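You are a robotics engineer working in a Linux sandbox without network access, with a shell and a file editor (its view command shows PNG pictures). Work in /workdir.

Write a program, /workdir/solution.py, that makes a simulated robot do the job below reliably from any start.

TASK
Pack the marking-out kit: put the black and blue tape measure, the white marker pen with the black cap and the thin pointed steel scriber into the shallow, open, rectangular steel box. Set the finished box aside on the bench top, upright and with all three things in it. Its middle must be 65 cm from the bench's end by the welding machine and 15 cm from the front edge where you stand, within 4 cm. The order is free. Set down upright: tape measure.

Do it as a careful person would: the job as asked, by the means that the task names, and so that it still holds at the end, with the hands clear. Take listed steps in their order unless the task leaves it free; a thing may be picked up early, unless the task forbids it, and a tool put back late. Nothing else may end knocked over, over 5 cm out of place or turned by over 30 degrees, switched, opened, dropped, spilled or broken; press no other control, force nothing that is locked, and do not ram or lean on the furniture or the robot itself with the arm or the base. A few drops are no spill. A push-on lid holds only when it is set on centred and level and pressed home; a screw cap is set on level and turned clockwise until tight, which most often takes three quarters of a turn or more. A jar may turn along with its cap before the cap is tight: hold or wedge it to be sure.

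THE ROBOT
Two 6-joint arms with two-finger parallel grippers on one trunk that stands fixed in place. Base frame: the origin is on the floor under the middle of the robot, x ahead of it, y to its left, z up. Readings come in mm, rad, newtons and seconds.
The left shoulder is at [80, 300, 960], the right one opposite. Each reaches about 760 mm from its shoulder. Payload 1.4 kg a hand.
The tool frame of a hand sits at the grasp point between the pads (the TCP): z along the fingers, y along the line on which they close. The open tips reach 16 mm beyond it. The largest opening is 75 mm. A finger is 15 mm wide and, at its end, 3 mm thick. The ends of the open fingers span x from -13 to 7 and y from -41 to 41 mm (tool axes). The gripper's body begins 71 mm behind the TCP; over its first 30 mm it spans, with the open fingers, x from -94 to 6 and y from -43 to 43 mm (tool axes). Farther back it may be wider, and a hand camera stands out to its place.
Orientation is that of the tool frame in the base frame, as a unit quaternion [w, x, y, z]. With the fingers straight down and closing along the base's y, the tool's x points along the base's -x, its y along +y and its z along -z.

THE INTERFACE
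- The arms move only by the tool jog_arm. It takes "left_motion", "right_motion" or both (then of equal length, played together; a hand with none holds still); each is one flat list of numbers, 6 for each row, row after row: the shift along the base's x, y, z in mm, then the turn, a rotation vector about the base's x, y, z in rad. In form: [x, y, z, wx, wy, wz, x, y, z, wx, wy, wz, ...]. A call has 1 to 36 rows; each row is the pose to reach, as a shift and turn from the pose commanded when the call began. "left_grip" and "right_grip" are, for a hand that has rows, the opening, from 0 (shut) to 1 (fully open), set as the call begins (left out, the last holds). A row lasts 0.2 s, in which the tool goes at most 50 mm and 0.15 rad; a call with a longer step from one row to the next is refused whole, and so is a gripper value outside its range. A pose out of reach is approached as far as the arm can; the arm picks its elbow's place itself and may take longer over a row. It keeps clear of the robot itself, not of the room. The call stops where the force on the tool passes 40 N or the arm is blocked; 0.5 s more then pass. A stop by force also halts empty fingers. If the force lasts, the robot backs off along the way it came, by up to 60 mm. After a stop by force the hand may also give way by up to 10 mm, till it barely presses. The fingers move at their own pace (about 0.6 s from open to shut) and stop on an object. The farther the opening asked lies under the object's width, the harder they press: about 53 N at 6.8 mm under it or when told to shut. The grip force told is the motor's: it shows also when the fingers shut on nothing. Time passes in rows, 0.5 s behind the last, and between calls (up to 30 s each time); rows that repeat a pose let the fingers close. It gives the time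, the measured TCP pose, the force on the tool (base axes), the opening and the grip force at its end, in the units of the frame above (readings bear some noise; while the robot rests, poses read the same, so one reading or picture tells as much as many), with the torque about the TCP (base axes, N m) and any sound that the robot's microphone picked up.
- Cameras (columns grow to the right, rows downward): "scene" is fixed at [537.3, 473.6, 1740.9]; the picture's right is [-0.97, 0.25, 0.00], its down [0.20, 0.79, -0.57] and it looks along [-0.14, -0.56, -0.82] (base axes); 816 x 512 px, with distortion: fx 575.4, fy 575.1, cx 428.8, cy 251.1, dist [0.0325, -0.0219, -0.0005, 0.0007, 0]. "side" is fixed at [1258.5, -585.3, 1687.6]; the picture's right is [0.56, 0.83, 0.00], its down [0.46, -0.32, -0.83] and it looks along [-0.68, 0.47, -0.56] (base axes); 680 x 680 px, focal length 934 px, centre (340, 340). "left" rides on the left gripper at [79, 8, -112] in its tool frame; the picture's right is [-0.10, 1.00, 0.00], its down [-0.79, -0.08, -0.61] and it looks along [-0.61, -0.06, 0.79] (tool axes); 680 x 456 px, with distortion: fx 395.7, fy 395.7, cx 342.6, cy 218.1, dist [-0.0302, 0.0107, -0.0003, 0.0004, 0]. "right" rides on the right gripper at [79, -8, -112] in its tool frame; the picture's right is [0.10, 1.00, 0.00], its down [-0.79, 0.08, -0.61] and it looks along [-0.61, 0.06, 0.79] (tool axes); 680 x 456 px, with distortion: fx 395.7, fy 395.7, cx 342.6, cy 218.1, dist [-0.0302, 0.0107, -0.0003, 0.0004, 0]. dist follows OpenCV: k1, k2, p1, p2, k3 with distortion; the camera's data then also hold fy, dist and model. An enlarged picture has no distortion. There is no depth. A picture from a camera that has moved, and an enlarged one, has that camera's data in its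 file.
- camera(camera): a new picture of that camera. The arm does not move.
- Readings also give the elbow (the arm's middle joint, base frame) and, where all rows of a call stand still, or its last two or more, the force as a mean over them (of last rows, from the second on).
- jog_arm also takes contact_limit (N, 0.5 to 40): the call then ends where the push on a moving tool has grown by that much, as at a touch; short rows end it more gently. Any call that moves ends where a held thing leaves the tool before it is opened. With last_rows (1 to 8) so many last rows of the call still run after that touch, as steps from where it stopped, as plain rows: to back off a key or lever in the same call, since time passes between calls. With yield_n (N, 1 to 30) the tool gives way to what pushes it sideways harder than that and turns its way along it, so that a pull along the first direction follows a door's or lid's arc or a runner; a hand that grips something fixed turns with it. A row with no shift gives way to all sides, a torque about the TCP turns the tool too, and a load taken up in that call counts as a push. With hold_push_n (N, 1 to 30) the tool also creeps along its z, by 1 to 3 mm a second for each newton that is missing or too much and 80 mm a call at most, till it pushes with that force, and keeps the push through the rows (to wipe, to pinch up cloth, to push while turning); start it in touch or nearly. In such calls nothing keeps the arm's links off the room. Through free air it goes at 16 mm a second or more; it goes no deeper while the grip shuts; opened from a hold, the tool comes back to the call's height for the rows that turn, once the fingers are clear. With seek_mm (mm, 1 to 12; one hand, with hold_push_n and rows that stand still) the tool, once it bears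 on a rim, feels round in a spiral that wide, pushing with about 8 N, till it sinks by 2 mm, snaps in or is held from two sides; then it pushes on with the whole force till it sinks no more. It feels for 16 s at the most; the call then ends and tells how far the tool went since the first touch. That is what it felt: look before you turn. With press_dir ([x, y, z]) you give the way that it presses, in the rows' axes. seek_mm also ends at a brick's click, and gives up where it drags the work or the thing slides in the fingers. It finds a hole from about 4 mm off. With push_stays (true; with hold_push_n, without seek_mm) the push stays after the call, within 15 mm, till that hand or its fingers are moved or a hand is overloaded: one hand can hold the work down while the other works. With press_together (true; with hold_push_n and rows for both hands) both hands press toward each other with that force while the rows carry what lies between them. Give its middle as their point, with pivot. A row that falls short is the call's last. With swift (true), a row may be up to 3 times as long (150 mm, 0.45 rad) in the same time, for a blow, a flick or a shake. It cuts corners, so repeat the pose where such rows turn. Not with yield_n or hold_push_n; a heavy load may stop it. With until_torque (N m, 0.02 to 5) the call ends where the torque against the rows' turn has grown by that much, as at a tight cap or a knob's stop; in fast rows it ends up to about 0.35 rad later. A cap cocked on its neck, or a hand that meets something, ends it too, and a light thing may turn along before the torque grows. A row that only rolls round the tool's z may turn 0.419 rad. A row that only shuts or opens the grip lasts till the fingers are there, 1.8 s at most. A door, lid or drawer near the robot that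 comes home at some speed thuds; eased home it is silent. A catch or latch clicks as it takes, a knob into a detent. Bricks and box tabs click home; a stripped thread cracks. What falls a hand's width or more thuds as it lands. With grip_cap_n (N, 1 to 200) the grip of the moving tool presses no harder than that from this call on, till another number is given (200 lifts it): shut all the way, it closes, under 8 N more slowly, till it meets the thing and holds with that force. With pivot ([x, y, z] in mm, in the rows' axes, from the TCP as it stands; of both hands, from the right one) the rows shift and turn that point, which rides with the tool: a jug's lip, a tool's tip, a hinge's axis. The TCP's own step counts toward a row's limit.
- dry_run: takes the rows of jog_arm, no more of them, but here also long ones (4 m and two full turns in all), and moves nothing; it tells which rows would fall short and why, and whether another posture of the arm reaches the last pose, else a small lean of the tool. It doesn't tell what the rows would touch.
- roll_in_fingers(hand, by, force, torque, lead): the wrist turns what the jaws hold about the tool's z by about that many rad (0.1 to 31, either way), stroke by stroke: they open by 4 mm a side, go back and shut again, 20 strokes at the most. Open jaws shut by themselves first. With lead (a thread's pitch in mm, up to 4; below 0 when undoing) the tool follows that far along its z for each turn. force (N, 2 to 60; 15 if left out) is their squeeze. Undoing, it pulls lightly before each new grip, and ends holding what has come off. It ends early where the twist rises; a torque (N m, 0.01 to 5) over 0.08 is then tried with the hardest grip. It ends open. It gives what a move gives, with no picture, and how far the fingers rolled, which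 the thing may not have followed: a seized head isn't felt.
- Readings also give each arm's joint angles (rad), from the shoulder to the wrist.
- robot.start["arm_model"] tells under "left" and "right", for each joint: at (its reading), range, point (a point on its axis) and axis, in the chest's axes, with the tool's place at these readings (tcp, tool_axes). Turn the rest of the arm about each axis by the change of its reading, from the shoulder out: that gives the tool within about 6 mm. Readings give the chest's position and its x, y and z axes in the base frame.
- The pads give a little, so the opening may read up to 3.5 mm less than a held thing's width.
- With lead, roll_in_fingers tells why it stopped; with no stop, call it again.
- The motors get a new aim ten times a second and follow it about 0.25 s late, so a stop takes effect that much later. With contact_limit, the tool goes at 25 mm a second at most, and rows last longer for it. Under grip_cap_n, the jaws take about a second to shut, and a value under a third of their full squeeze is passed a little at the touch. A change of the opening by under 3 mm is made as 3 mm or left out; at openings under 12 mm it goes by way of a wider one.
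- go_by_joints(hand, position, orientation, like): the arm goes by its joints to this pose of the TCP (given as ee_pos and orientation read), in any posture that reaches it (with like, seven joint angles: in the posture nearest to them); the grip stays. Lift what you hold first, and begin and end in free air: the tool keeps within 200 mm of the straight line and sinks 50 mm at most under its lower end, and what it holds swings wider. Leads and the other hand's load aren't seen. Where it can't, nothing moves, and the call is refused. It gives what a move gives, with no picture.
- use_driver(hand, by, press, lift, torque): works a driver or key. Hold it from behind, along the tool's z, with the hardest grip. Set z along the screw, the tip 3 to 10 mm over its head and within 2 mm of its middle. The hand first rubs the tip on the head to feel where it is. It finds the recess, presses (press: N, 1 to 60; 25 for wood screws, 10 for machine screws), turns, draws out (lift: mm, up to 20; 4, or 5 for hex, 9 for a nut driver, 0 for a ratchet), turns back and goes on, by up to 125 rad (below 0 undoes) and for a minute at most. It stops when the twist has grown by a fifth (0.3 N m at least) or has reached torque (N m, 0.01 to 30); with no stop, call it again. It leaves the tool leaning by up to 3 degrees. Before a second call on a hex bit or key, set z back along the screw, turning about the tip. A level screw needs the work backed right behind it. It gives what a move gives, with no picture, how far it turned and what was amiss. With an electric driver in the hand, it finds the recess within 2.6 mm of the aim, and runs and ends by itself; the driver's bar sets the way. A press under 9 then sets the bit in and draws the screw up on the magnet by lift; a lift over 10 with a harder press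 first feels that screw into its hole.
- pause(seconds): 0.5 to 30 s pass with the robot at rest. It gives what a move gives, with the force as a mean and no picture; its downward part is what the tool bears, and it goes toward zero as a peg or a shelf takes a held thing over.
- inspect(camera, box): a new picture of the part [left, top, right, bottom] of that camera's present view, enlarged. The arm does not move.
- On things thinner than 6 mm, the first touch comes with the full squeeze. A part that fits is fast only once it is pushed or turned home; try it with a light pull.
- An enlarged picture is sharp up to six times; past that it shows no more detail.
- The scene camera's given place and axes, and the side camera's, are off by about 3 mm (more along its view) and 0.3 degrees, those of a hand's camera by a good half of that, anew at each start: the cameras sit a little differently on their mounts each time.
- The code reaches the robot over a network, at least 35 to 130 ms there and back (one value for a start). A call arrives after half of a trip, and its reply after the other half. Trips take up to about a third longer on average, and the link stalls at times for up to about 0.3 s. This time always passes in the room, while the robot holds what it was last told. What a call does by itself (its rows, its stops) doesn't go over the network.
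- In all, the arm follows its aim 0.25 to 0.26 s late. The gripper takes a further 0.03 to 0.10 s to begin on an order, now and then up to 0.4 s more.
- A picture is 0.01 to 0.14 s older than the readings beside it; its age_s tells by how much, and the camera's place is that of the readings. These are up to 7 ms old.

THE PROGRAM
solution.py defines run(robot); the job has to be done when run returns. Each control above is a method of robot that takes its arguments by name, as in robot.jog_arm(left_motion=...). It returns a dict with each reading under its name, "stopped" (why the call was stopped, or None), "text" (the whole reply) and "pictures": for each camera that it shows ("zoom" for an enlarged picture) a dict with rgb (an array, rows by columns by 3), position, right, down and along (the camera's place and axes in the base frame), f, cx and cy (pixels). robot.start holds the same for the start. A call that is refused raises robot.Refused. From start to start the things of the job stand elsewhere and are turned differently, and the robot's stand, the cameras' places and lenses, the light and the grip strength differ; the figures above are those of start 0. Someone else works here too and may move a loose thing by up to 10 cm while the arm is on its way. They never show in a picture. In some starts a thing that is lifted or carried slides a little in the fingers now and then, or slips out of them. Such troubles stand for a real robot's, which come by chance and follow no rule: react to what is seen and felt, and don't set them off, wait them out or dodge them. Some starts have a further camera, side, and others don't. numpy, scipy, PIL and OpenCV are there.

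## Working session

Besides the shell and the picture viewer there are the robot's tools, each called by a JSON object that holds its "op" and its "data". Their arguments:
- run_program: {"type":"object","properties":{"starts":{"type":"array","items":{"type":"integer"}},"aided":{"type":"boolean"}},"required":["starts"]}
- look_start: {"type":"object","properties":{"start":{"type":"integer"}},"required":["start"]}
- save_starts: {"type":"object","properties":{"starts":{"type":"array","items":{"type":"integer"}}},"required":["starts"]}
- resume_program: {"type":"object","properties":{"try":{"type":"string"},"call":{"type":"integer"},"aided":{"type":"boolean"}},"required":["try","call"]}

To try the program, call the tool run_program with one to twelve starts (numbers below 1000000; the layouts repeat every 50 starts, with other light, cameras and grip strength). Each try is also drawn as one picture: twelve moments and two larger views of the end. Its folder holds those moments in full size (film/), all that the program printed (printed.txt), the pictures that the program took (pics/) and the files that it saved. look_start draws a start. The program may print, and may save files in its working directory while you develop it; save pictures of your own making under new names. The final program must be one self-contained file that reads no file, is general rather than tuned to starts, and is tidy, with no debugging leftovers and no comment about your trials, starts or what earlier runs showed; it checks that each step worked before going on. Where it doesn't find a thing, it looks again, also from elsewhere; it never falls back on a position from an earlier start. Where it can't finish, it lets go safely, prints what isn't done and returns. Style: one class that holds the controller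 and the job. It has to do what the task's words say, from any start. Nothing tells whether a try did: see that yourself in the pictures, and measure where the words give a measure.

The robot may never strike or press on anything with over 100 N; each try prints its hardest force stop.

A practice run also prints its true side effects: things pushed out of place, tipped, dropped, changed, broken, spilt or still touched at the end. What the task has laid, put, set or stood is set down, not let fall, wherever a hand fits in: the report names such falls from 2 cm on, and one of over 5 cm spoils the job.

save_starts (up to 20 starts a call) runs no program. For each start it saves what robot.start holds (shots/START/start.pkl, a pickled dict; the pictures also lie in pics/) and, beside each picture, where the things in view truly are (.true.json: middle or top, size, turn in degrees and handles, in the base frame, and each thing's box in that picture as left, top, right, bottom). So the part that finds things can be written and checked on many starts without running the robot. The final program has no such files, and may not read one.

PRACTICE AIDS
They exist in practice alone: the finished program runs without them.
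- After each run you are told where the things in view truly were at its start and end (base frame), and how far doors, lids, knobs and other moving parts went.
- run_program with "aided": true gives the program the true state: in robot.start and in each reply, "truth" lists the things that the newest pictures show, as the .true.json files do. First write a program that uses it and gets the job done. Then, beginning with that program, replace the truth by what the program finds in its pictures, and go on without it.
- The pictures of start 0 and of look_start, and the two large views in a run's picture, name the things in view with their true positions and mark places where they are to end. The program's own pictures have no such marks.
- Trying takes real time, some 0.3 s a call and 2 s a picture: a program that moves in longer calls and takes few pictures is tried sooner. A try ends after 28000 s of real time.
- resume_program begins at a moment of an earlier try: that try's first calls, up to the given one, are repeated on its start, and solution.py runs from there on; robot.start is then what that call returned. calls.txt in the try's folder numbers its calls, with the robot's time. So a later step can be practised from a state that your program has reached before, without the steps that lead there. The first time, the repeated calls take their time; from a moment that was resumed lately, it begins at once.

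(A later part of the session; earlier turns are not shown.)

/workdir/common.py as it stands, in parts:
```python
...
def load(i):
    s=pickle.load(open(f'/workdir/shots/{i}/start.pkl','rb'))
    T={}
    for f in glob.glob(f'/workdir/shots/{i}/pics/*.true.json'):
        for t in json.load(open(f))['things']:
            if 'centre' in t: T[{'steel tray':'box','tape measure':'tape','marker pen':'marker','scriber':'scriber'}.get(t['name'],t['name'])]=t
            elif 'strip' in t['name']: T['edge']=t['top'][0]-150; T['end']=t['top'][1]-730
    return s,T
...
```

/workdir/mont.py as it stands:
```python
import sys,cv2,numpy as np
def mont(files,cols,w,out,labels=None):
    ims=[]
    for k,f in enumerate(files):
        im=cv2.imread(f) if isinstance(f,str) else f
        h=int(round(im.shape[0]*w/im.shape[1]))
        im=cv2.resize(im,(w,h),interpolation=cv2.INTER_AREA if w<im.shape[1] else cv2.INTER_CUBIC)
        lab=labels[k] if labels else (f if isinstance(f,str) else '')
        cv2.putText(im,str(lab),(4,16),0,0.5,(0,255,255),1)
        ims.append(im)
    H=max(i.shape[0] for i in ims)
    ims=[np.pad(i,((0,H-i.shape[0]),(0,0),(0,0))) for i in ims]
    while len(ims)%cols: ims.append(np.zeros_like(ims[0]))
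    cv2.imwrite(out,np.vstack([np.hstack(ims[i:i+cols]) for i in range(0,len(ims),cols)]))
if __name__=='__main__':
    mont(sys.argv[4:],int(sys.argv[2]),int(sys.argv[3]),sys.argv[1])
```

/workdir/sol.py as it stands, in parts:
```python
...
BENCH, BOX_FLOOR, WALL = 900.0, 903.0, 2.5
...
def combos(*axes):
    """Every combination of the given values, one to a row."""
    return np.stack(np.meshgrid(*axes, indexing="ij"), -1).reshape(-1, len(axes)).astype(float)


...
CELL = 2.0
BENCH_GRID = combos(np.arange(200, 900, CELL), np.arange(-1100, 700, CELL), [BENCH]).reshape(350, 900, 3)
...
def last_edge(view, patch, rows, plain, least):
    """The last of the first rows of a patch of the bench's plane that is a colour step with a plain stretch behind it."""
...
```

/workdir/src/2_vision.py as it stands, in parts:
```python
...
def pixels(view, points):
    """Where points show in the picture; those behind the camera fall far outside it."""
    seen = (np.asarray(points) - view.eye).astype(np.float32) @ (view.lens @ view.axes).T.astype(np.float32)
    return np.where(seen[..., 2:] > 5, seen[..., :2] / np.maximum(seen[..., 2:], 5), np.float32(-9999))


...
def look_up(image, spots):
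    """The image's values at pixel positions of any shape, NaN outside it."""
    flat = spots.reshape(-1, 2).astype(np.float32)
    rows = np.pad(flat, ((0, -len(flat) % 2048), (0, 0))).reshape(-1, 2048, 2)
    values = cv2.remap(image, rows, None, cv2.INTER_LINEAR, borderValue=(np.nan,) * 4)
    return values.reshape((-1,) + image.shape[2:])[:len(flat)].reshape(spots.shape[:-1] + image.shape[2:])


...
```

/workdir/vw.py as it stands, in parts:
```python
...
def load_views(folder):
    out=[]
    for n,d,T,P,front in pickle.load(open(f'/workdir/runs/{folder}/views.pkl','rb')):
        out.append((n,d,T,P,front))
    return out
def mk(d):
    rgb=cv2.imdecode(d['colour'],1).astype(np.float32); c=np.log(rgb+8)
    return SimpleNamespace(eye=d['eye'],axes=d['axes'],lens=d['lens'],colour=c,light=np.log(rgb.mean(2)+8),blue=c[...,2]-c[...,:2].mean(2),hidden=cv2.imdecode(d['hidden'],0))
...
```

{"op": "run_program", "data": {"starts": [274,275,276,277,278,279,280,281,282,283,284,285], "aided": false}}

```text
start 274: the program ran to its end; ended at 388 s after 172 calls; force stops 0; side effects: none; picture: runs/028_start274/film.png
truly, at the start (base frame, mm): tape measure middle [395.0, -207.0, 933.0], turned -8.0 degrees; steel tray top [485.0, -8.0, 903.0], turned -14.0 degrees; scriber middle [433.0, 284.0, 905.0], turned 145.0 degrees; steel tray middle [485.0, -8.0, 915.0], turned -14.0 degrees; marker pen middle [622.0, 155.0, 909.0], turned -26.0 degrees; front strip on the welding bench top [500.0, -70.0, 900.0], turned -90.0 degrees
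truly, at the end (base frame, mm): tape measure middle [423.0, -106.0, 937.0], turned 77.0 degrees; steel tray top [503.0, -134.0, 903.0], turned -15.0 degrees; scriber middle [526.0, -168.0, 908.0], turned 151.0 degrees; steel tray middle [503.0, -134.0, 915.0], turned -15.0 degrees; marker pen middle [535.0, -124.0, 912.0], turned -14.0 degrees; front strip on the welding bench top [500.0, -70.0, 900.0], turned -90.0 degrees
The kit is packed and set aside.

start 275: the program ran to its end; ended at 433 s after 193 calls; force stops 0; side effects: none; picture: runs/028_start275/film.png
truly, at the start (base frame, mm): tape measure middle [599.0, -239.0, 933.0], turned -81.0 degrees; steel tray top [571.0, 11.0, 903.0], turned 100.0 degrees; scriber middle [620.0, 321.0, 905.0], turned -121.0 degrees; steel tray middle [571.0, 11.0, 915.0], turned 100.0 degrees; marker pen middle [743.0, 47.0, 909.0], turned -22.0 degrees; front strip on the welding bench top [650.0, -70.0, 900.0], turned -90.0 degrees
truly, at the end (base frame, mm): tape measure middle [653.0, -234.0, 937.0], turned 162.0 degrees; steel tray top [658.0, -144.0, 903.0], turned 69.0 degrees; scriber middle [689.0, -127.0, 908.0], turned 83.0 degrees; steel tray middle [658.0, -144.0, 915.0], turned 69.0 degrees; marker pen middle [661.0, -136.0, 913.0], turned -96.0 degrees; front strip on the welding bench top [650.0, -70.0, 900.0], turned -90.0 degrees
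The kit is packed and set aside.

start 276: the program ran to its end; ended at 373 s after 170 calls; force stops 0; side effects: none; picture: runs/028_start276/film.png
truly, at the start (base frame, mm): tape measure middle [558.0, -221.0, 933.0], turned 27.0 degrees; steel tray top [423.0, -79.0, 903.0], turned -95.0 degrees; scriber middle [425.0, 242.0, 905.0], turned 115.0 degrees; steel tray middle [423.0, -79.0, 915.0], turned -95.0 degrees; marker pen middle [614.0, 87.0, 909.0], turned 11.0 degrees; front strip on the welding bench top [500.0, -120.0, 900.0], turned -90.0 degrees
truly, at the end (base frame, mm): tape measure middle [503.0, -263.0, 937.0], turned -4.0 degrees; steel tray top [507.0, -183.0, 903.0], turned -95.0 degrees; scriber middle [539.0, -151.0, 908.0], turned 100.0 degrees; steel tray middle [507.0, -183.0, 915.0], turned -95.0 degrees; marker pen middle [496.0, -150.0, 913.0], turned -88.0 degrees; front strip on the welding bench top [500.0, -120.0, 900.0], turned -90.0 degrees
The kit is packed and set aside.

start 277: the program ran to its end; ended at 414 s after 185 calls; force stops 0; side effects: none; picture: runs/028_start277/film.png
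truly, at the start (base frame, mm): tape measure middle [523.0, -237.0, 933.0], turned 153.0 degrees; steel tray top [457.0, -50.0, 903.0], turned -79.0 degrees; scriber middle [526.0, 175.0, 905.0], turned -82.0 degrees; steel tray middle [457.0, -50.0, 915.0], turned -79.0 degrees; marker pen middle [610.0, 75.0, 909.0], turned 109.0 degrees; front strip on the welding bench top [500.0, -170.0, 900.0], turned -90.0 degrees
truly, at the end (base frame, mm): tape measure middle [521.0, -329.0, 937.0], turned -168.0 degrees; steel tray top [508.0, -249.0, 903.0], turned -79.0 degrees; scriber middle [475.0, -219.0, 908.0], turned -64.0 degrees; steel tray middle [508.0, -249.0, 915.0], turned -79.0 degrees; marker pen middle [512.0, -210.0, 913.0], turned 116.0 degrees; front strip on the welding bench top [500.0, -170.0, 900.0], turned -90.0 degrees
The kit is packed and set aside.

start 278: the program ran to its end; ended at 432 s after 183 calls; force stops 0; side effects: none; picture: runs/028_start278/film.png
truly, at the start (base frame, mm): tape measure middle [548.0, -213.0, 933.0], turned 88.0 degrees; steel tray top [455.0, -32.0, 903.0], turned 88.0 degrees; scriber middle [454.0, 218.0, 905.0], turned -47.0 degrees; steel tray middle [455.0, -32.0, 915.0], turned 88.0 degrees; marker pen middle [624.0, 126.0, 909.0], turned -73.0 degrees; front strip on the welding bench top [500.0, -120.0, 900.0], turned -90.0 degrees
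truly, at the end (base frame, mm): tape measure middle [515.0, -288.0, 937.0], turned 0.0 degrees; steel tray top [513.0, -210.0, 903.0], turned 88.0 degrees; scriber middle [489.0, -173.0, 908.0], turned -107.0 degrees; steel tray middle [513.0, -210.0, 915.0], turned 88.0 degrees; marker pen middle [531.0, -180.0, 913.0], turned -100.0 degrees; front strip on the welding bench top [500.0, -120.0, 900.0], turned -90.0 degrees
The kit is packed and set aside.

start 279: the program ran to its end; ended at 488 s after 215 calls; force stops 0; side effects: none; picture: runs/028_start279/film.png
truly, at the start (base frame, mm): tape measure middle [484.0, -396.0, 933.0], turned 103.0 degrees; steel tray top [459.0, -61.0, 903.0], turned -156.0 degrees; scriber middle [434.0, 114.0, 905.0], turned -156.0 degrees; steel tray middle [459.0, -61.0, 915.0], turned -156.0 degrees; marker pen middle [583.0, 145.0, 909.0], turned 116.0 degrees; front strip on the welding bench top [500.0, -170.0, 900.0], turned -90.0 degrees
truly, at the end (base frame, mm): tape measure middle [581.0, -315.0, 937.0], turned -155.0 degrees; steel tray top [513.0, -313.0, 903.0], turned -155.0 degrees; scriber middle [525.0, -302.0, 908.0], turned -154.0 degrees; steel tray middle [513.0, -313.0, 915.0], turned -155.0 degrees; marker pen middle [483.0, -280.0, 914.0], turned -156.0 degrees; front strip on the welding bench top [500.0, -170.0, 900.0], turned -90.0 degrees
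The kit is packed and set aside.

start 280: the program ran to its end; ended at 389 s after 181 calls; force stops 0; side effects: none; picture: runs/028_start280/film.png
truly, at the start (base frame, mm): tape measure middle [555.0, -243.0, 933.0], turned 26.0 degrees; steel tray top [482.0, -70.0, 903.0], turned 172.0 degrees; scriber middle [424.0, 198.0, 905.0], turned -81.0 degrees; steel tray middle [482.0, -70.0, 915.0], turned 172.0 degrees; marker pen middle [601.0, 179.0, 909.0], turned -59.0 degrees; front strip on the welding bench top [500.0, -120.0, 900.0], turned -90.0 degrees
truly, at the end (base frame, mm): tape measure middle [421.0, -183.0, 937.0], turned 83.0 degrees; steel tray top [503.0, -200.0, 903.0], turned 173.0 degrees; scriber middle [540.0, -181.0, 908.0], turned -22.0 degrees; steel tray middle [503.0, -200.0, 915.0], turned 173.0 degrees; marker pen middle [529.0, -231.0, 913.0], turned -15.0 degrees; front strip on the welding bench top [500.0, -120.0, 900.0], turned -90.0 degrees
The kit is packed and set aside.

start 281: the program ran to its end; ended at 430 s after 185 calls; force stops 0; side effects: none; picture: runs/028_start281/film.png
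truly, at the start (base frame, mm): tape measure middle [494.0, -179.0, 933.0], turned 169.0 degrees; steel tray top [484.0, 16.0, 903.0], turned -171.0 degrees; scriber middle [431.0, 135.0, 905.0], turned -168.0 degrees; steel tray middle [484.0, 16.0, 915.0], turned -171.0 degrees; marker pen middle [591.0, 201.0, 909.0], turned -157.0 degrees; front strip on the welding bench top [500.0, -120.0, 900.0], turned -90.0 degrees
truly, at the end (base frame, mm): tape measure middle [426.0, -219.0, 937.0], turned -81.0 degrees; steel tray top [509.0, -206.0, 903.0], turned -171.0 degrees; scriber middle [539.0, -183.0, 908.0], turned 173.0 degrees; steel tray middle [509.0, -206.0, 915.0], turned -171.0 degrees; marker pen middle [541.0, -224.0, 913.0], turned -177.0 degrees; front strip on the welding bench top [500.0, -120.0, 900.0], turned -90.0 degrees
The kit is packed and set aside.

start 282: the program ran to its end; ended at 406 s after 189 calls; force stops 0; side effects: none; picture: runs/028_start282/film.png
truly, at the start (base frame, mm): tape measure middle [526.0, -312.0, 933.0], turned 124.0 degrees; steel tray top [565.0, 23.0, 903.0], turned -81.0 degrees; scriber middle [563.0, 320.0, 905.0], turned 9.0 degrees; steel tray middle [565.0, 23.0, 915.0], turned -81.0 degrees; marker pen middle [685.0, 82.0, 909.0], turned 81.0 degrees; front strip on the welding bench top [600.0, -120.0, 900.0], turned -90.0 degrees
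truly, at the end (base frame, mm): tape measure middle [599.0, -281.0, 937.0], turned 175.0 degrees; steel tray top [608.0, -201.0, 903.0], turned -96.0 degrees; scriber middle [590.0, -171.0, 908.0], turned -81.0 degrees; steel tray middle [608.0, -201.0, 915.0], turned -96.0 degrees; marker pen middle [625.0, -170.0, 912.0], turned 91.0 degrees; front strip on the welding bench top [600.0, -120.0, 900.0], turned -90.0 degrees
The kit is packed and set aside.

start 283: the program ran to its end; ended at 470 s after 206 calls; force stops 0; side effects: none; picture: runs/028_start283/film.png
truly, at the start (base frame, mm): tape measure middle [595.0, -246.0, 933.0], turned -92.0 degrees; steel tray top [515.0, 58.0, 903.0], turned 89.0 degrees; scriber middle [496.0, 286.0, 905.0], turned 97.0 degrees; steel tray middle [515.0, 58.0, 915.0], turned 89.0 degrees; marker pen middle [705.0, 318.0, 909.0], turned 46.0 degrees; front strip on the welding bench top [600.0, -20.0, 900.0], turned -90.0 degrees
truly, at the end (base frame, mm): tape measure middle [618.0, -179.0, 937.0], turned 178.0 degrees; steel tray top [610.0, -98.0, 903.0], turned 87.0 degrees; scriber middle [630.0, -68.0, 908.0], turned 103.0 degrees; steel tray middle [610.0, -98.0, 915.0], turned 87.0 degrees; marker pen middle [590.0, -77.0, 913.0], turned -86.0 degrees; front strip on the welding bench top [600.0, -20.0, 900.0], turned -90.0 degrees
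The kit is packed and set aside.

start 284: the program ran to its end; ended at 381 s after 180 calls; force stops 0; side effects: none; picture: runs/028_start284/film.png
truly, at the start (base frame, mm): tape measure middle [453.0, -292.0, 933.0], turned 132.0 degrees; steel tray top [543.0, -67.0, 903.0], turned 177.0 degrees; scriber middle [425.0, 187.0, 905.0], turned 176.0 degrees; steel tray middle [543.0, -67.0, 915.0], turned 177.0 degrees; marker pen middle [599.0, 218.0, 909.0], turned -16.0 degrees; front strip on the welding bench top [500.0, -120.0, 900.0], turned -90.0 degrees
truly, at the end (base frame, mm): tape measure middle [429.0, -188.0, 937.0], turned -94.0 degrees; steel tray top [515.0, -203.0, 903.0], turned 177.0 degrees; scriber middle [544.0, -183.0, 908.0], turned 161.0 degrees; steel tray middle [515.0, -203.0, 915.0], turned 177.0 degrees; marker pen middle [546.0, -233.0, 913.0], turned -18.0 degrees; front strip on the welding bench top [500.0, -120.0, 900.0], turned -90.0 degrees
The kit is packed and set aside.

start 285: the program ran to its end; ended at 409 s after 186 calls; force stops 0; side effects: none; picture: runs/028_start285/film.png
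truly, at the start (base frame, mm): tape measure middle [569.0, -216.0, 933.0], turned -35.0 degrees; steel tray top [487.0, 60.0, 903.0], turned -90.0 degrees; scriber middle [505.0, 283.0, 905.0], turned 73.0 degrees; steel tray middle [487.0, 60.0, 915.0], turned -90.0 degrees; marker pen middle [628.0, 212.0, 909.0], turned 109.0 degrees; front strip on the welding bench top [500.0, -120.0, 900.0], turned -90.0 degrees
truly, at the end (base frame, mm): tape measure middle [518.0, -298.0, 937.0], turned 3.0 degrees; steel tray top [511.0, -209.0, 903.0], turned -88.0 degrees; scriber middle [488.0, -185.0, 908.0], turned -101.0 degrees; steel tray middle [511.0, -209.0, 915.0], turned -88.0 degrees; marker pen middle [531.0, -178.0, 913.0], turned 84.0 degrees; front strip on the welding bench top [500.0, -120.0, 900.0], turned -90.0 degrees
The kit is packed and set aside.
```

```bash
cd /workdir; python3 sm.py '028*'; head -40 runs/028_start279/log.txt | cut -c1-220; ls runs/028_start279 runs/028_start279/pics | head -60
```

```text
028 274   S-2-1 M-3-4 T+6 B  cal 23/29 ['calls 172']
028 275   S[gone][noreach] S+1+3 M+2+5 T-2 B  cal 25/31 ['calls 193']
028 276   S+0+1 M-2+1 T-0 B  cal 19/35 ['calls 170']
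028 277   S+1+2 M-3+3(7) T+2 B  cal 25/29 ['calls 185']
028 278   S+1+3 M-2+1 T[gone][nodown]+1 B[gone][noreach] B  cal 27/33 ['calls 183']
028 279   S[gone][noreach] S-3[gone][nodown]-2 M+3+0 T[gone][nodown]+4 B[gone][noreach] B  cal 30/42 ['calls 215']
028 280   S+0+1 M-1+2 T+0 B  cal 25/30 ['calls 181']
028 281   S-2-4 S[gone][noreach] M-6-3 T+1 B  cal 26/33 ['calls 185']
028 282   S-1+1 M-1+8 T-2 B  cal 21/31 ['calls 189']
028 283   S+1+12 S+4-0 M-5-3 T+8 B  cal 26/34 ['calls 206']
028 284   S-1+1(7) M-2+7(12) T+1 B  cal 24/31 ['calls 180']
028 285   S+3+2 M-1+6 T+17 B  cal 22/32 ['calls 186']
 > survey call 0
   scene_view -> . view 0 call 3
   scene_view (531.00,-660) 210 -> . view 1 call 4
   scene_view (531.00,440) 210 -> . view 2 call 5
   scene_view (531.00,-330) 210 -> . view 3 call 6
   scene_view (531.00,50) 210 -> . view 4 call 7
   calibrate left -> True [0.1, -0.4, 0.2, -0.3, -0.4, -0.7] scene [1.0, 1.5, -0.7, 0.1, -0.1, -0.0]
   hand_view left -> . view 5 call 9
   calibrate left -> True [0.4, -0.4, 0.0, -0.3, -1.7, -0.8] scene [0.8, 1.2, -1.2, -0.0, -0.0, 0.1]
   hand_view left -> . view 6 call 11
   calibrate right -> True [-0.1, 1.3, -2.2, 3.8, -1.3, 0.6] scene [3.0, 4.2, -2.3, 0.0, -0.3, 0.3]
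   hand_view right -> . view 7 call 14
   calibrate right -> True [-0.3, 2.2, -4.0, 5.7, -0.3, 0.9] scene [-0.4, 1.4, 1.3, -0.0, -0.1, 0.2]
   hand_view right -> . view 8 call 16
   calibrate right -> False [-0.3, 2.2, -4.0, 5.7, -0.3, 0.9] scene [-0.4, 1.4, 1.3, -0.0, -0.1, 0.2]
   calibrate right -> False [-0.3, 2.2, -4.0, 5.7, -0.3, 0.9] scene [-0.4, 1.4, 1.3, -0.0, -0.1, 0.2]
   hand_view right -> . view 9 call 18
   calibrate right -> False [-0.3, 2.2, -4.0, 5.7, -0.3, 0.9] scene [-0.4, 1.4, 1.3, -0.0, -0.1, 0.2]
   calibrate right -> False [-0.3, 2.2, -4.0, 5.7, -0.3, 0.9] scene [-0.4, 1.4, 1.3, -0.0, -0.1, 0.2]
   hand_view right -> . view 10 call 20
   calibrate right -> False [-0.3, 2.2, -4.0, 5.7, -0.3, 0.9] scene [-0.4, 1.4, 1.3, -0.0, -0.1, 0.2]
   calibrate right -> False [-0.3, 2.2, -4.0, 5.7, -0.3, 0.9] scene [-0.4, 1.4, 1.3, -0.0, -0.1, 0.2]
   hand_view right -> . view 11 call 22
   calibrate right -> False [-0.3, 2.2, -4.0, 5.7, -0.3, 0.9] scene [-0.4, 1.4, 1.3, -0.0, -0.1, 0.2]
   calibrate right -> False [-0.3, 2.2, -4.0, 5.7, -0.3, 0.9] scene [-0.4, 1.4, 1.3, -0.0, -0.1, 0.2]
   hand_view right -> . view 12 call 24
   calibrate right -> False [-0.3, 2.2, -4.0, 5.7, -0.3, 0.9] scene [-0.4, 1.4, 1.3, -0.0, -0.1, 0.2]
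   calibrate right -> False [-0.3, 2.2, -4.0, 5.7, -0.3, 0.9] scene [-0.4, 1.4, 1.3, -0.0, -0.1, 0.2]
   hand_view right -> . view 13 call 26
 survey -> True front 360.35 goal [510.4, -315.0] true None
 > find box call 26
   scene_view [459.1, -63.1, 0.4] 230.00 -> . view 14 call 28
   candidates box [459.1, -63.1, 0.4] 130 -> . 0.95 0.95 0.63 [458.8, -59.6, 0.4]
 find box -> True 
 > find tape call 28
   scene_view -> . view 15 call 29
   candidates tape (510.35,-50) 560 -> . 0.87 0.55f 0.54f rival 0.55 [485.2, -392.6, 1.8]
   scene_view [485.2, -392.6, 1.8] 86.00 -> . view 16 call 30
   scene_view [485.2, -387.2, 3.6] 86.00 -> . view 17 call 31
   scene_view [483.1, -388.7, 5.2] 86.00 -> . view 18 call 32
runs/028_start279:
calls.txt
film
film.png
log.txt
pics
printed.txt
solution.py
views.pkl

runs/028_start279/pics:
000_left.json
000_left.png
000_right.json
000_right.png
000_scene.json
000_scene.png
000_side.json
000_side.png
004_scene.json
004_scene.png
005_zoom.json
005_zoom.png
007_zoom.json
007_zoom.png
008_zoom.json
008_zoom.png
009_zoom.json
009_zoom.png
012_left.json
012_left.png
014_left.json
014_left.png
019_right.json
019_right.png
021_right.json
021_right.png
024_right.json
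024_right.png
027_right.json
027_right.png
029_right.json
029_right.png
032_right.json
032_right.png
035_right.json
035_right.png
037_zoom.json
037_zoom.png
038_scene.json
038_scene.png
039_zoom.json
039_zoom.png
041_zoom.json
041_zoom.png
042_zoom.json
042_zoom.png
045_right.json
045_right.png
047_scene.json
```

```bash
cd /workdir; cat src/dev_log.py; cat vw.py; cat sm.py; ls *.py
```

```text
# ---- development logging
import pickle, time, traceback
NAMES={'steel tray':'box','tape measure':'tape','marker pen':'marker','scriber':'scriber'}
def run(robot):
    LOG=open('log.txt','w'); keep=[]; T={}; depth=[0]; calls=[0]; W={}
    def say(*a): print('  '*depth[0],*a,file=LOG,flush=True)
    def truth(r):
        for t in r.get('truth') or []:
            if t['name'] in NAMES and 'centre' in t: T[NAMES[t['name']]]=np.r_[t['centre'][:2],np.radians(t['yaw']),t['centre'][2]]
            if 'strip' in t['name']: T['goal']=np.array([t['top'][0]+10,t['top'][1]-80])
    truth(robot.start)
    def f(x):
        if isinstance(x,np.ndarray) and x.dtype.kind=='f' and x.size<7: return str(x.round(2 if abs(x).max()<7 else 1).tolist())
        if isinstance(x,(float,np.floating)): return '%.2f'%x
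        if isinstance(x,(str,bool,np.bool_,int,type(None))): return str(x)
        if isinstance(x,tuple) and len(x)<4: return '('+','.join(map(f,x))+')'
        return '.'
    class Spy:
        start=robot.start; Refused=robot.Refused
        def __getattr__(s,k):
            g=getattr(robot,k)
            def h(**a):
                r=g(**a); calls[0]+=1; truth(r)
                if r.get('stopped'): say('STOP',calls[0],r['stopped'])
                if 'sound' in r.get('text','').lower(): say('SOUND',calls[0],[l for l in r['text'].split('\n') if 'sound' in l.lower()])
                return r
            return h
    j=KitPacker(Spy())
    def wrapm(n):
        g=getattr(j,n)
        def h(*a,**k):
            if n=='hand_view': W['hand']=a[0]
            if n=='set_down': W['want']=pose_for(a[0].hand,a[0].put.joints)[0]
            if n in ('carry','pack','shift_box','reach_for','survey','still_there','find','set_aside','let_go'): say('>',n,*map(f,a),'call',calls[0]); depth[0]+=1; r=g(*a,**k); depth[0]-=1
            else: r=g(*a,**k)
            ex=''
            if n in('hand_view','scene_view'):
                keep.append((n,{x:(cv2.imencode('.png',np.clip(np.exp(y)-7.5,0,255).astype(np.uint8))[1] if x=='colour' else cv2.imencode('.png',y)[1] if x=='hidden' else y) for x,y in vars(r).items() if x not in('light','blue')},{x:y.copy() for x,y in T.items()},{x:y.copy() for x,y in j.places.items()},j.front)); ex='view %d call %d'%(len(keep)-1,calls[0])
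            if n=='calibrate': ex=str(np.degrees(j.offsets(W['hand'])).round(1).tolist())+' scene %s'%np.r_[j.errors[:3],np.degrees(j.errors[3:6])].round(1).tolist(); a=(W['hand'],)
            if n=='candidates': ex=' '.join('%.2f%s'%(x[0],'f'*(x[1][0]=='f')) for x in r[:3])+(' rival %.2f'%max(x[0] for x in r if x[1]!=r[0][1]) if 'tape' in a[0] else '')+' '+f(r[0][2])+(' err '+f(np.r_[r[0][2][:2]-T[k0][:2],np.degrees(wrap(r[0][2][2]-T[k0][2],np.pi))].round())+' z%.0f'%T[k0][3] if (k0:=a[0].split()[-1]) in T else '')
            if n=='plan' and r: ex='cost %.1f %s pick %.1f tilt %d ahead %d open %d put %s'%(r.put.cost,r.hand,r.pick.cost,np.degrees(r.pick.tilt),r.pick.ahead,r.pick.opening,f(r.put.place))
            if n=='touch_down' and 'want' in W: r_=j.pose(a[0])[0]-W['want']; say('touch',f(r_),'F',f(np.array(j.readings[a[0]+'_ft_force']))); return r
            if n=='reach_for' and r is not None: W['want']=pose_for(a[0],r)[0]
            if n=='settle': ex='miss '+f(j.pose(a[0])[0]-pose_for(a[0],a[1][-1])[0])
            if n in('touch_down','grip'): ex='F '+f(np.array(j.readings[a[0]+'_ft_force']))+' open %.1f call %d'%(j.opening(a[0]),calls[0])
            if n=='survey': ex='front %s goal %s true %s'%(f(j.front),f(recast(j.scene,j.errors,j.goal)[:2]),f(T.get('goal')))
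            say(n,*[f(x) for x in a if f(x)!='.' and not(isinstance(x,np.ndarray) and x.size==6)],'->',f(r),ex)
            return r
        setattr(j,n,h)
    for n in 'carry pack shift_box reach_for survey still_there find hand_view scene_view calibrate candidates plan settle touch_down grip set_aside let_go set_down'.split():
        if hasattr(j,n): wrapm(n)
    global refined
    r0=refined
    def refined(fit,name,place):
        r=r0(fit,name,place)
        if traceback.extract_stack()[-2].name!='search': say('refined',name,'%.2f'%r[0],f((r[1]-place)*[1,1,57.3]))
        return r
    try: j.run(); say('END',j.done,'calls',calls[0])
    except Exception: say(traceback.format_exc()); print(traceback.format_exc()[-600:])
    pickle.dump(keep,open('views.pkl','wb'))
import pickle,sys,numpy as np,cv2
from sol import *
from mont import mont
def load_views(folder):
    out=[]
    for n,d,T,P,front in pickle.load(open(f'/workdir/runs/{folder}/views.pkl','rb')):
        out.append((n,d,T,P,front))
    return out
def mk(d):
    rgb=cv2.imdecode(d['colour'],1).astype(np.float32); c=np.log(rgb+8)
    return SimpleNamespace(eye=d['eye'],axes=d['axes'],lens=d['lens'],colour=c,light=np.log(rgb.mean(2)+8),blue=c[...,2]-c[...,:2].mean(2),hidden=cv2.imdecode(d['hidden'],0))
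def draw(e,what='P'):
    n,d,T,P,front=e; v=mk(d); im=cv2.imdecode(d['colour'],1)[:,:,::-1].copy()
    for name,p in (P if what=='P' else T).items():
        if name in SIZE:
            u=pixels(v,placed(p[None,:3],np.array([(-1,-1,0),(1,-1,0),(1,1,0),(-1,1,0)])*np.array(SIZE[name])/2+[0,0,930 if name=='box' else 903]))[0]
            if abs(u).max()<3000: cv2.polylines(im,[u.astype(np.int32)],True,(0,0,255) if what=='P' else (0,255,0),1)
    return im
if __name__=='__main__':
    ims=[];labs=[];C={}
    for a in sys.argv[3:]:
        f,ks=a.split(':'); V=load_views(f)
        for k in ks.split(','): ims.append(draw(V[int(k)])); labs.append(f[9:]+':'+k)
    mont(ims,int(sys.argv[1]),int(sys.argv[2]),'v/a.png',labs)
import glob,re,sys,numpy as np
for p in sorted(q for pat in sys.argv[1:] for q in glob.glob(f'runs/{pat}/log.txt')):
    L=open(p).read(); ev=[]
    for l in L.split('\n'):
        l=l.strip()
        if m:=re.match(r'> (carry|shift_box) (\w+)',l+' x'.replace('x','')): ev.append(' '+(m[2][0].upper() if m[1]=='carry' else 'B'))
        elif l.startswith('> shift_box'): ev.append(' B')
        elif m:=re.match(r'touch \[(.*?)\]',l): t=eval(m[1]); ev.append('%+.0f'%t[2]+('(%.0f)'%np.hypot(*t[:2]) if np.hypot(*t[:2])>7 else ''))
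        elif l.startswith('STOP'): ev.append('[slip]' if 'left the tool' in l else '[STOP]')
        elif l.startswith('SOUND'): ev.append('[snd]')
        elif l.startswith('set_down') and 'False' in l: ev.append('[nodown]')
        elif l.startswith('reach_for') and 'None' in l: ev.append('[noreach]')
        elif l.startswith('still_there') and 'None' in l: ev.append('[gone]')
        elif l.startswith('settle') and 'False' in l: ev.append('~')
        elif l.startswith('find') and 'False' in l: ev.append('[lost %s]'%l.split()[1])
        elif l.startswith('plan') and ' 900.00' in l and 'None' not in l: ev.append('[bench]')
        elif l.startswith('Traceback'): ev.append('[CRASH]')
    g=re.search(r'goal (\[.*?\]) true (\[.*?\])',L); g=np.subtract(eval(g[1]),eval(g[2])).round().astype(int).tolist() if g else ''
    print(p[5:8],p[14:-8].ljust(4),''.join(ev),g,'cal %d/%d'%(len(re.findall('calibrate .* True',L)),len(re.findall('calibrate ',L))),re.findall(r'calls \d+',L)[-1:])
b1.py
b2.py
b3.py
b4.py
b5.py
body.py
bx.py
c1.py
c2.py
c3.py
c4.py
c6.py
c7.py
c8.py
c9.py
common.py
cr.py
e.py
e1.py
ed.py
ev.py
ev2.py
ev3.py
evb.py
evc.py
eve.py
eve2.py
g1.py
g2.py
g3.py
g4.py
g5.py
g6.py
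g7.py
h1.py
h2.py
h3.py
h4.py
i1.py
i2.py
i3.py
i4.py
i5.py
i6.py
k1.py
k2.py
k3.py
kin.py
l1.py
m1.py
mont.py
p1.py
p2.py
p3.py
r1.py
replay.py
s1.py
s2.py
s3.py
sm.py
sol.py
solution.py
st.py
t1.py
t2.py
t3.py
t4.py
t5.py
t6.py
tab.py
tv.py
tv2.py
vb1.py
vb2.py
vb3.py
vb4.py
vb5.py
vb6.py
vb7.py
vb8.py
vis.py
vt.py
vw.py
```

```bash
cd /workdir; python3 vw.py 3 640 028_start279:0,9,10,11,12,13
```

```text
(no output)
```

View /workdir/v/a.png

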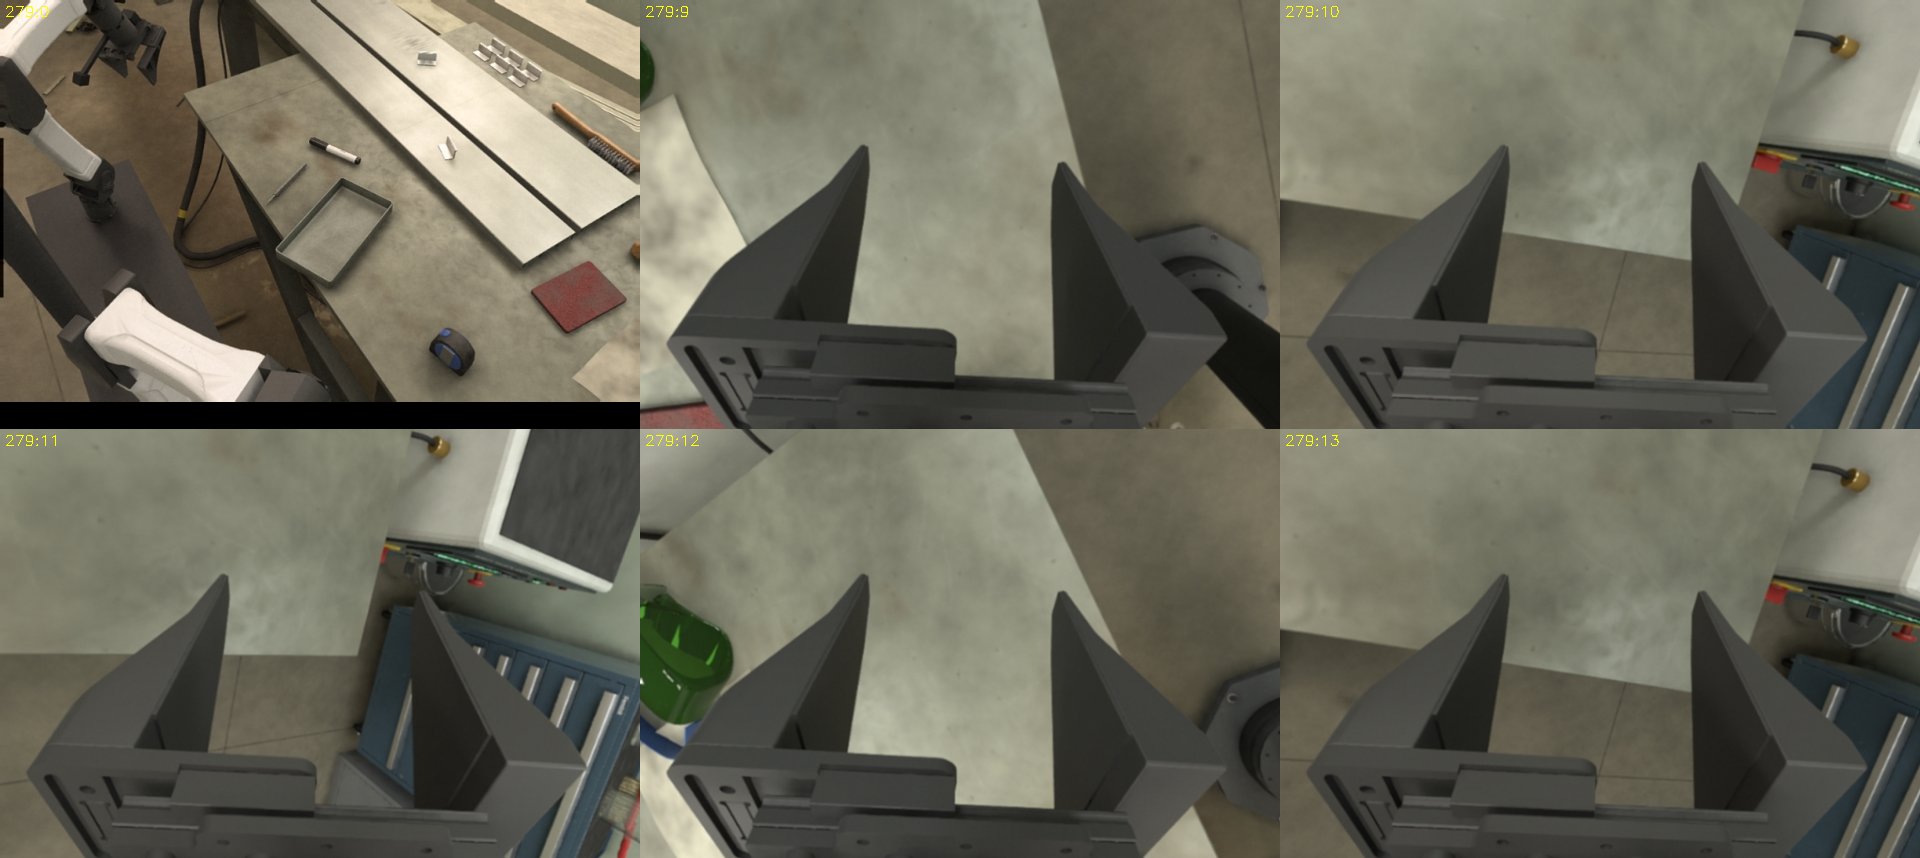

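```bash
cd /workdir; cat > ee.py <<'EOF'
from vw import *
import sys
V=load_views(sys.argv[1]); ims=[];labs=[]
for k in map(int,sys.argv[2].split(',')):
    n,d,T,P,front=V[k]; v=mk(d)
    first=int((front+10-200)/CELL)
    patch=BENCH_GRID[first:first+100,:420].transpose(1,0,2)
    e=last_edge(v,patch,280,200,50)
    print(k,front,v.eye.round(),None if e is None else e.round(1))
    G=combos(np.arange(700,250,-1.),np.arange(-560,-1100,-1.),[BENCH]).reshape(450,540,3)
    im=look_up(cv2.imdecode(d['colour'],1).astype(np.float32),pixels(v,G)); im=np.nan_to_num(im).astype(np.uint8)[:,:,::-1].copy()
    yt=float(sys.argv[3]); cv2.line(im,(int(-560-yt),0),(int(-560-yt),450),(0,255,0),1)
    cv2.line(im,(0,int(700-front)),(540,int(700-front)),(0,255,0),1)
    if e is not None: cv2.line(im,(int(-560-e[1]),0),(int(-560-e[1]),450),(0,0,255),1)
    ims.append(im);labs.append(str(k))
mont(ims,3,540,'v/a.png',labs)
EOF
python3 ee.py 028_start279 9,10,11,12,13 -900
```

```text
9 360.3521159919586 [ 391. -642. 1213.] None
10 360.3521159919586 [ 412. -679. 1182.] [ 469. -959.  900.]
11 360.3521159919586 [ 421. -645. 1171.] [ 469. -975.  900.]
12 360.3521159919586 [ 356. -707. 1202.] None
13 360.3521159919586 [ 417. -666. 1177.] [ 469. -965.  900.]
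```

View /workdir/v/a.png

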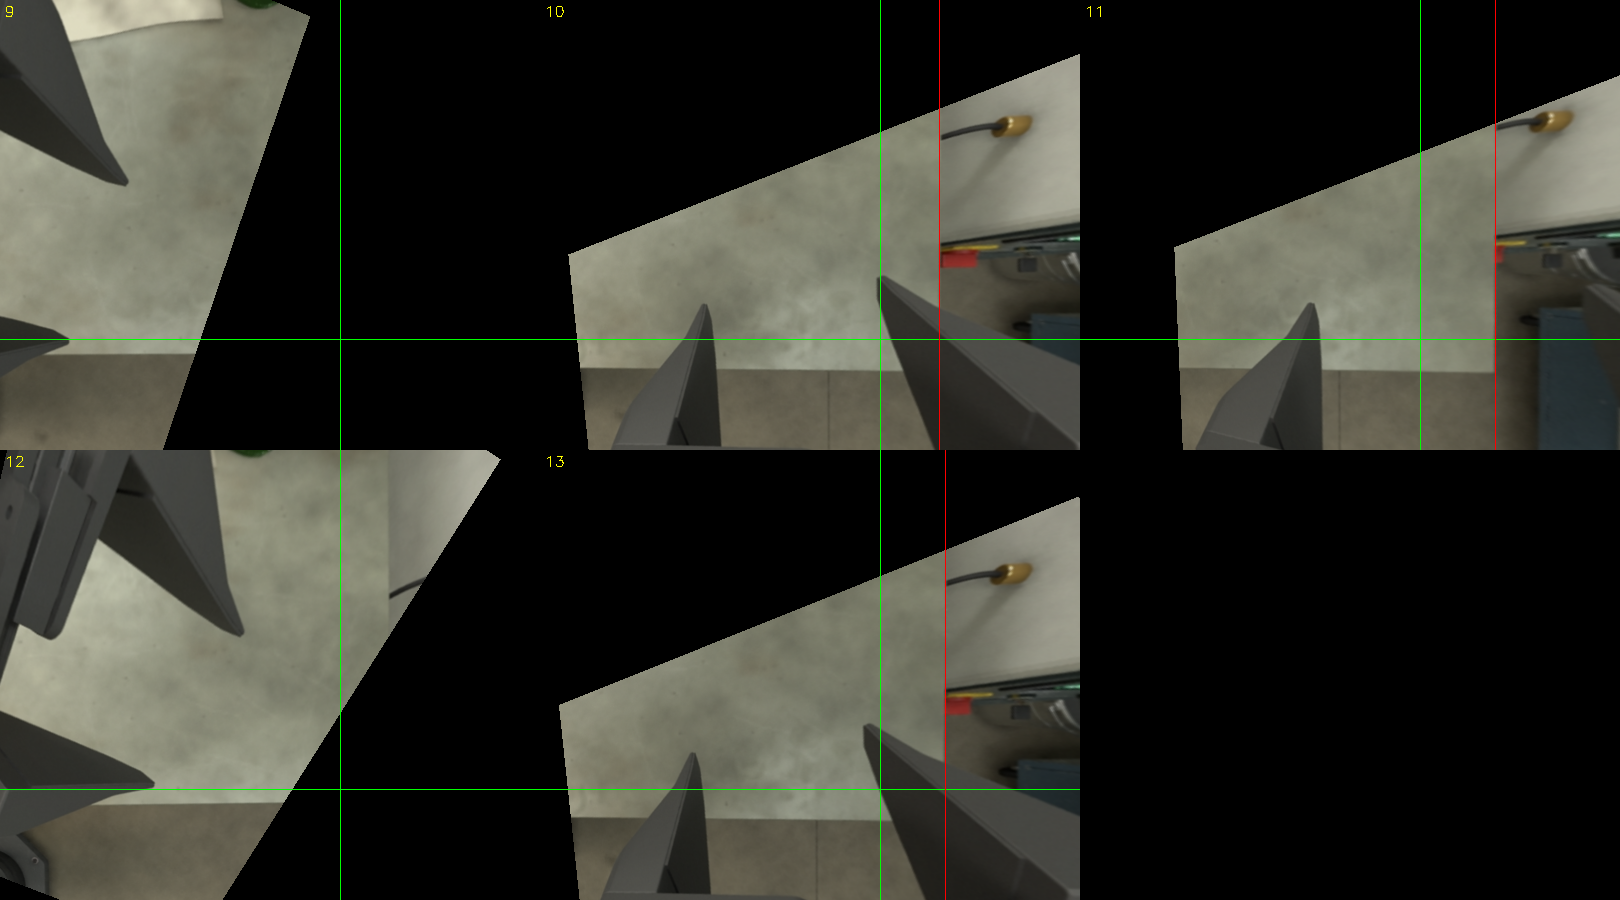

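```bash
cd /workdir; grep "calibrate right" runs/028_start279/log.txt | cut -c1-140; python3 vw.py 3 640 028_start279:1,7,8; python3 - <<'EOF'
import json,glob
for p in sorted(glob.glob('/workdir/runs/028_start279/pics/0[0-3]*right.json')):
    d=json.load(open(p)); print(p[-14:],d['position'],d['along'],d['down'])
EOF
sed -n 14,28p runs/028_start279/calls.txt | cut -c1-200
```

```text
   calibrate right -> True [-0.1, 1.3, -2.2, 3.8, -1.3, 0.6] scene [3.0, 4.2, -2.3, 0.0, -0.3, 0.3]
   calibrate right -> True [-0.3, 2.2, -4.0, 5.7, -0.3, 0.9] scene [-0.4, 1.4, 1.3, -0.0, -0.1, 0.2]
   calibrate right -> False [-0.3, 2.2, -4.0, 5.7, -0.3, 0.9] scene [-0.4, 1.4, 1.3, -0.0, -0.1, 0.2]
   calibrate right -> False [-0.3, 2.2, -4.0, 5.7, -0.3, 0.9] scene [-0.4, 1.4, 1.3, -0.0, -0.1, 0.2]
   calibrate right -> False [-0.3, 2.2, -4.0, 5.7, -0.3, 0.9] scene [-0.4, 1.4, 1.3, -0.0, -0.1, 0.2]
   calibrate right -> False [-0.3, 2.2, -4.0, 5.7, -0.3, 0.9] scene [-0.4, 1.4, 1.3, -0.0, -0.1, 0.2]
   calibrate right -> False [-0.3, 2.2, -4.0, 5.7, -0.3, 0.9] scene [-0.4, 1.4, 1.3, -0.0, -0.1, 0.2]
   calibrate right -> False [-0.3, 2.2, -4.0, 5.7, -0.3, 0.9] scene [-0.4, 1.4, 1.3, -0.0, -0.1, 0.2]
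   calibrate right -> False [-0.3, 2.2, -4.0, 5.7, -0.3, 0.9] scene [-0.4, 1.4, 1.3, -0.0, -0.1, 0.2]
   calibrate right -> False [-0.3, 2.2, -4.0, 5.7, -0.3, 0.9] scene [-0.4, 1.4, 1.3, -0.0, -0.1, 0.2]
   calibrate right -> False [-0.3, 2.2, -4.0, 5.7, -0.3, 0.9] scene [-0.4, 1.4, 1.3, -0.0, -0.1, 0.2]
   calibrate right -> False [-0.3, 2.2, -4.0, 5.7, -0.3, 0.9] scene [-0.4, 1.4, 1.3, -0.0, -0.1, 0.2]
   calibrate right -> True [0.5, 3.8, -5.0, 8.5, -0.8, 2.6] scene [-6.0, -1.5, 4.0, 0.0, 0.5, -0.3]
       calibrate right -> True [-0.5, 3.7, -5.2, 8.9, -1.0, 2.9] scene [-9.5, -6.8, 9.0, 0.1, 0.5, -0.3]
         calibrate right -> True [-1.0, 2.9, -2.9, 7.5, 0.2, 3.0] scene [-9.1, -5.1, 8.1, 0.1, 0.5, -0.3]
       calibrate right -> True [-1.2, 2.8, -2.9, 7.5, 0.3, 2.9] scene [-9.1, -4.9, 8.1, 0.1, 0.5, -0.4]
         calibrate right -> True [-1.2, 2.6, -2.6, 7.3, 0.6, 2.9] scene [-9.3, -4.5, 8.1, 0.1, 0.6, -0.4]
       calibrate right -> True [-1.2, 2.2, -1.7, 7.1, 0.8, 2.9] scene [-9.5, -4.1, 7.7, 0.1, 0.6, -0.4]
       calibrate right -> True [-1.2, 2.2, -1.7, 7.1, 1.0, 2.8] scene [-9.6, -4.2, 7.9, 0.1, 0.6, -0.4]
     calibrate right -> True [-1.3, 2.2, -1.9, 6.9, 1.0, 2.7] scene [-9.5, -3.2, 6.8, 0.2, 0.6, -0.4]
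     calibrate right -> True [-2.0, 2.4, -2.1, 6.9, 0.8, 2.5] scene [-10.1, -2.6, 5.4, 0.1, 0.5, -0.8]
     calibrate right -> True [-1.8, 2.3, -2.0, 6.8, 0.5, 2.4] scene [-9.9, -2.6, 5.0, 0.1, 0.5, -0.8]
       calibrate right -> True [-1.4, 1.8, -1.4, 6.9, 0.6, 2.5] scene [-12.9, -4.6, 8.0, 0.1, 0.6, -1.0]
         calibrate right -> True [-1.2, 2.4, -1.7, 7.0, 0.7, 2.4] scene [-13.0, -3.7, 7.2, 0.2, 0.7, -1.0]
       calibrate right -> True [-1.6, 2.0, -1.4, 6.7, 0.8, 2.4] scene [-13.7, -4.2, 8.1, 0.1, 0.7, -1.0]
       calibrate right -> True [-1.7, 2.0, -1.4, 6.7, 0.9, 2.4] scene [-13.8, -4.1, 8.2, 0.1, 0.7, -1.0]
     calibrate right -> True [-1.2, 2.3, -1.2, 6.7, 1.1, 2.3] scene [-13.2, -3.5, 8.4, 0.1, 0.8, -1.0]
       calibrate right -> True [-1.4, 2.1, -1.2, 6.8, 0.6, 2.6] scene [-13.0, -1.4, 7.1, 0.1, 0.9, -1.1]
         calibrate right -> True [-1.5, 2.0, -1.5, 7.0, 0.8, 2.6] scene [-13.2, -1.3, 7.0, 0.1, 0.9, -1.1]
       calibrate right -> True [-1.7, 1.9, -1.4, 7.0, 0.7, 2.6] scene [-13.5, -0.7, 6.7, 0.1, 0.9, -1.2]
         calibrate right -> True [-1.6, 1.9, -1.5, 7.2, 0.9, 2.6] scene [-13.6, -0.4, 6.3, 0.1, 0.9, -1.2]
     calibrate right -> True [-1.4, 2.0, -1.5, 7.5, 0.8, 2.7] scene [-14.4, -0.3, 7.6, 0.0, 0.9, -1.2]
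     calibrate right -> True [-1.4, 2.0, -1.5, 7.3, 0.7, 2.9] scene [-14.6, 0.3, 7.5, 0.0, 0.9, -1.2]
     calibrate right -> True [-1.3, 2.2, -1.5, 7.2, 0.8, 2.8] scene [-14.6, 0.4, 7.8, 0.0, 0.9, -1.2]
000_right.json [208.4, -577.5, 1000.0] [0.6124, 0.0483, -0.7891] [0.7847, 0.0848, 0.6141]
019_right.json [473.6, -186.8, 1207.0] [-0.0478, 0.2521, -0.9665] [-0.7056, 0.6764, 0.2113]
021_right.json [471.0, -374.3, 1201.7] [0.0954, 0.2572, -0.9616] [-0.3182, 0.9232, 0.2153]
024_right.json [393.6, -640.2, 1214.7] [0.2267, 0.0588, -0.9722] [0.2211, 0.969, 0.1101]
027_right.json [413.2, -674.6, 1185.7] [-0.1046, -0.4872, -0.867] [-0.9605, -0.1767, 0.2152]
029_right.json [420.1, -637.9, 1173.6] [-0.1431, -0.7357, -0.6621] [-0.969, -0.0322, 0.2452]
032_right.json [359.0, -706.1, 1205.7] [0.3544, -0.0581, -0.9333] [0.3744, 0.9234, 0.0847]
035_right.json [417.2, -660.9, 1180.5] [-0.1127, -0.4933, -0.8625] [-0.9565, -0.1811, 0.2286]
14 36.3 s camera
15 38.9 s jog_arm
16 39.0 s camera
17 42.2 s jog_arm
18 42.3 s camera
19 50.3 s jog_arm
20 50.5 s camera
21 52.5 s jog_arm
22 52.6 s camera
23 60.2 s jog_arm
24 60.3 s camera
25 67.9 s jog_arm
26 68.0 s camera
27 72.2 s jog_arm
28 72.3 s inspect
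```

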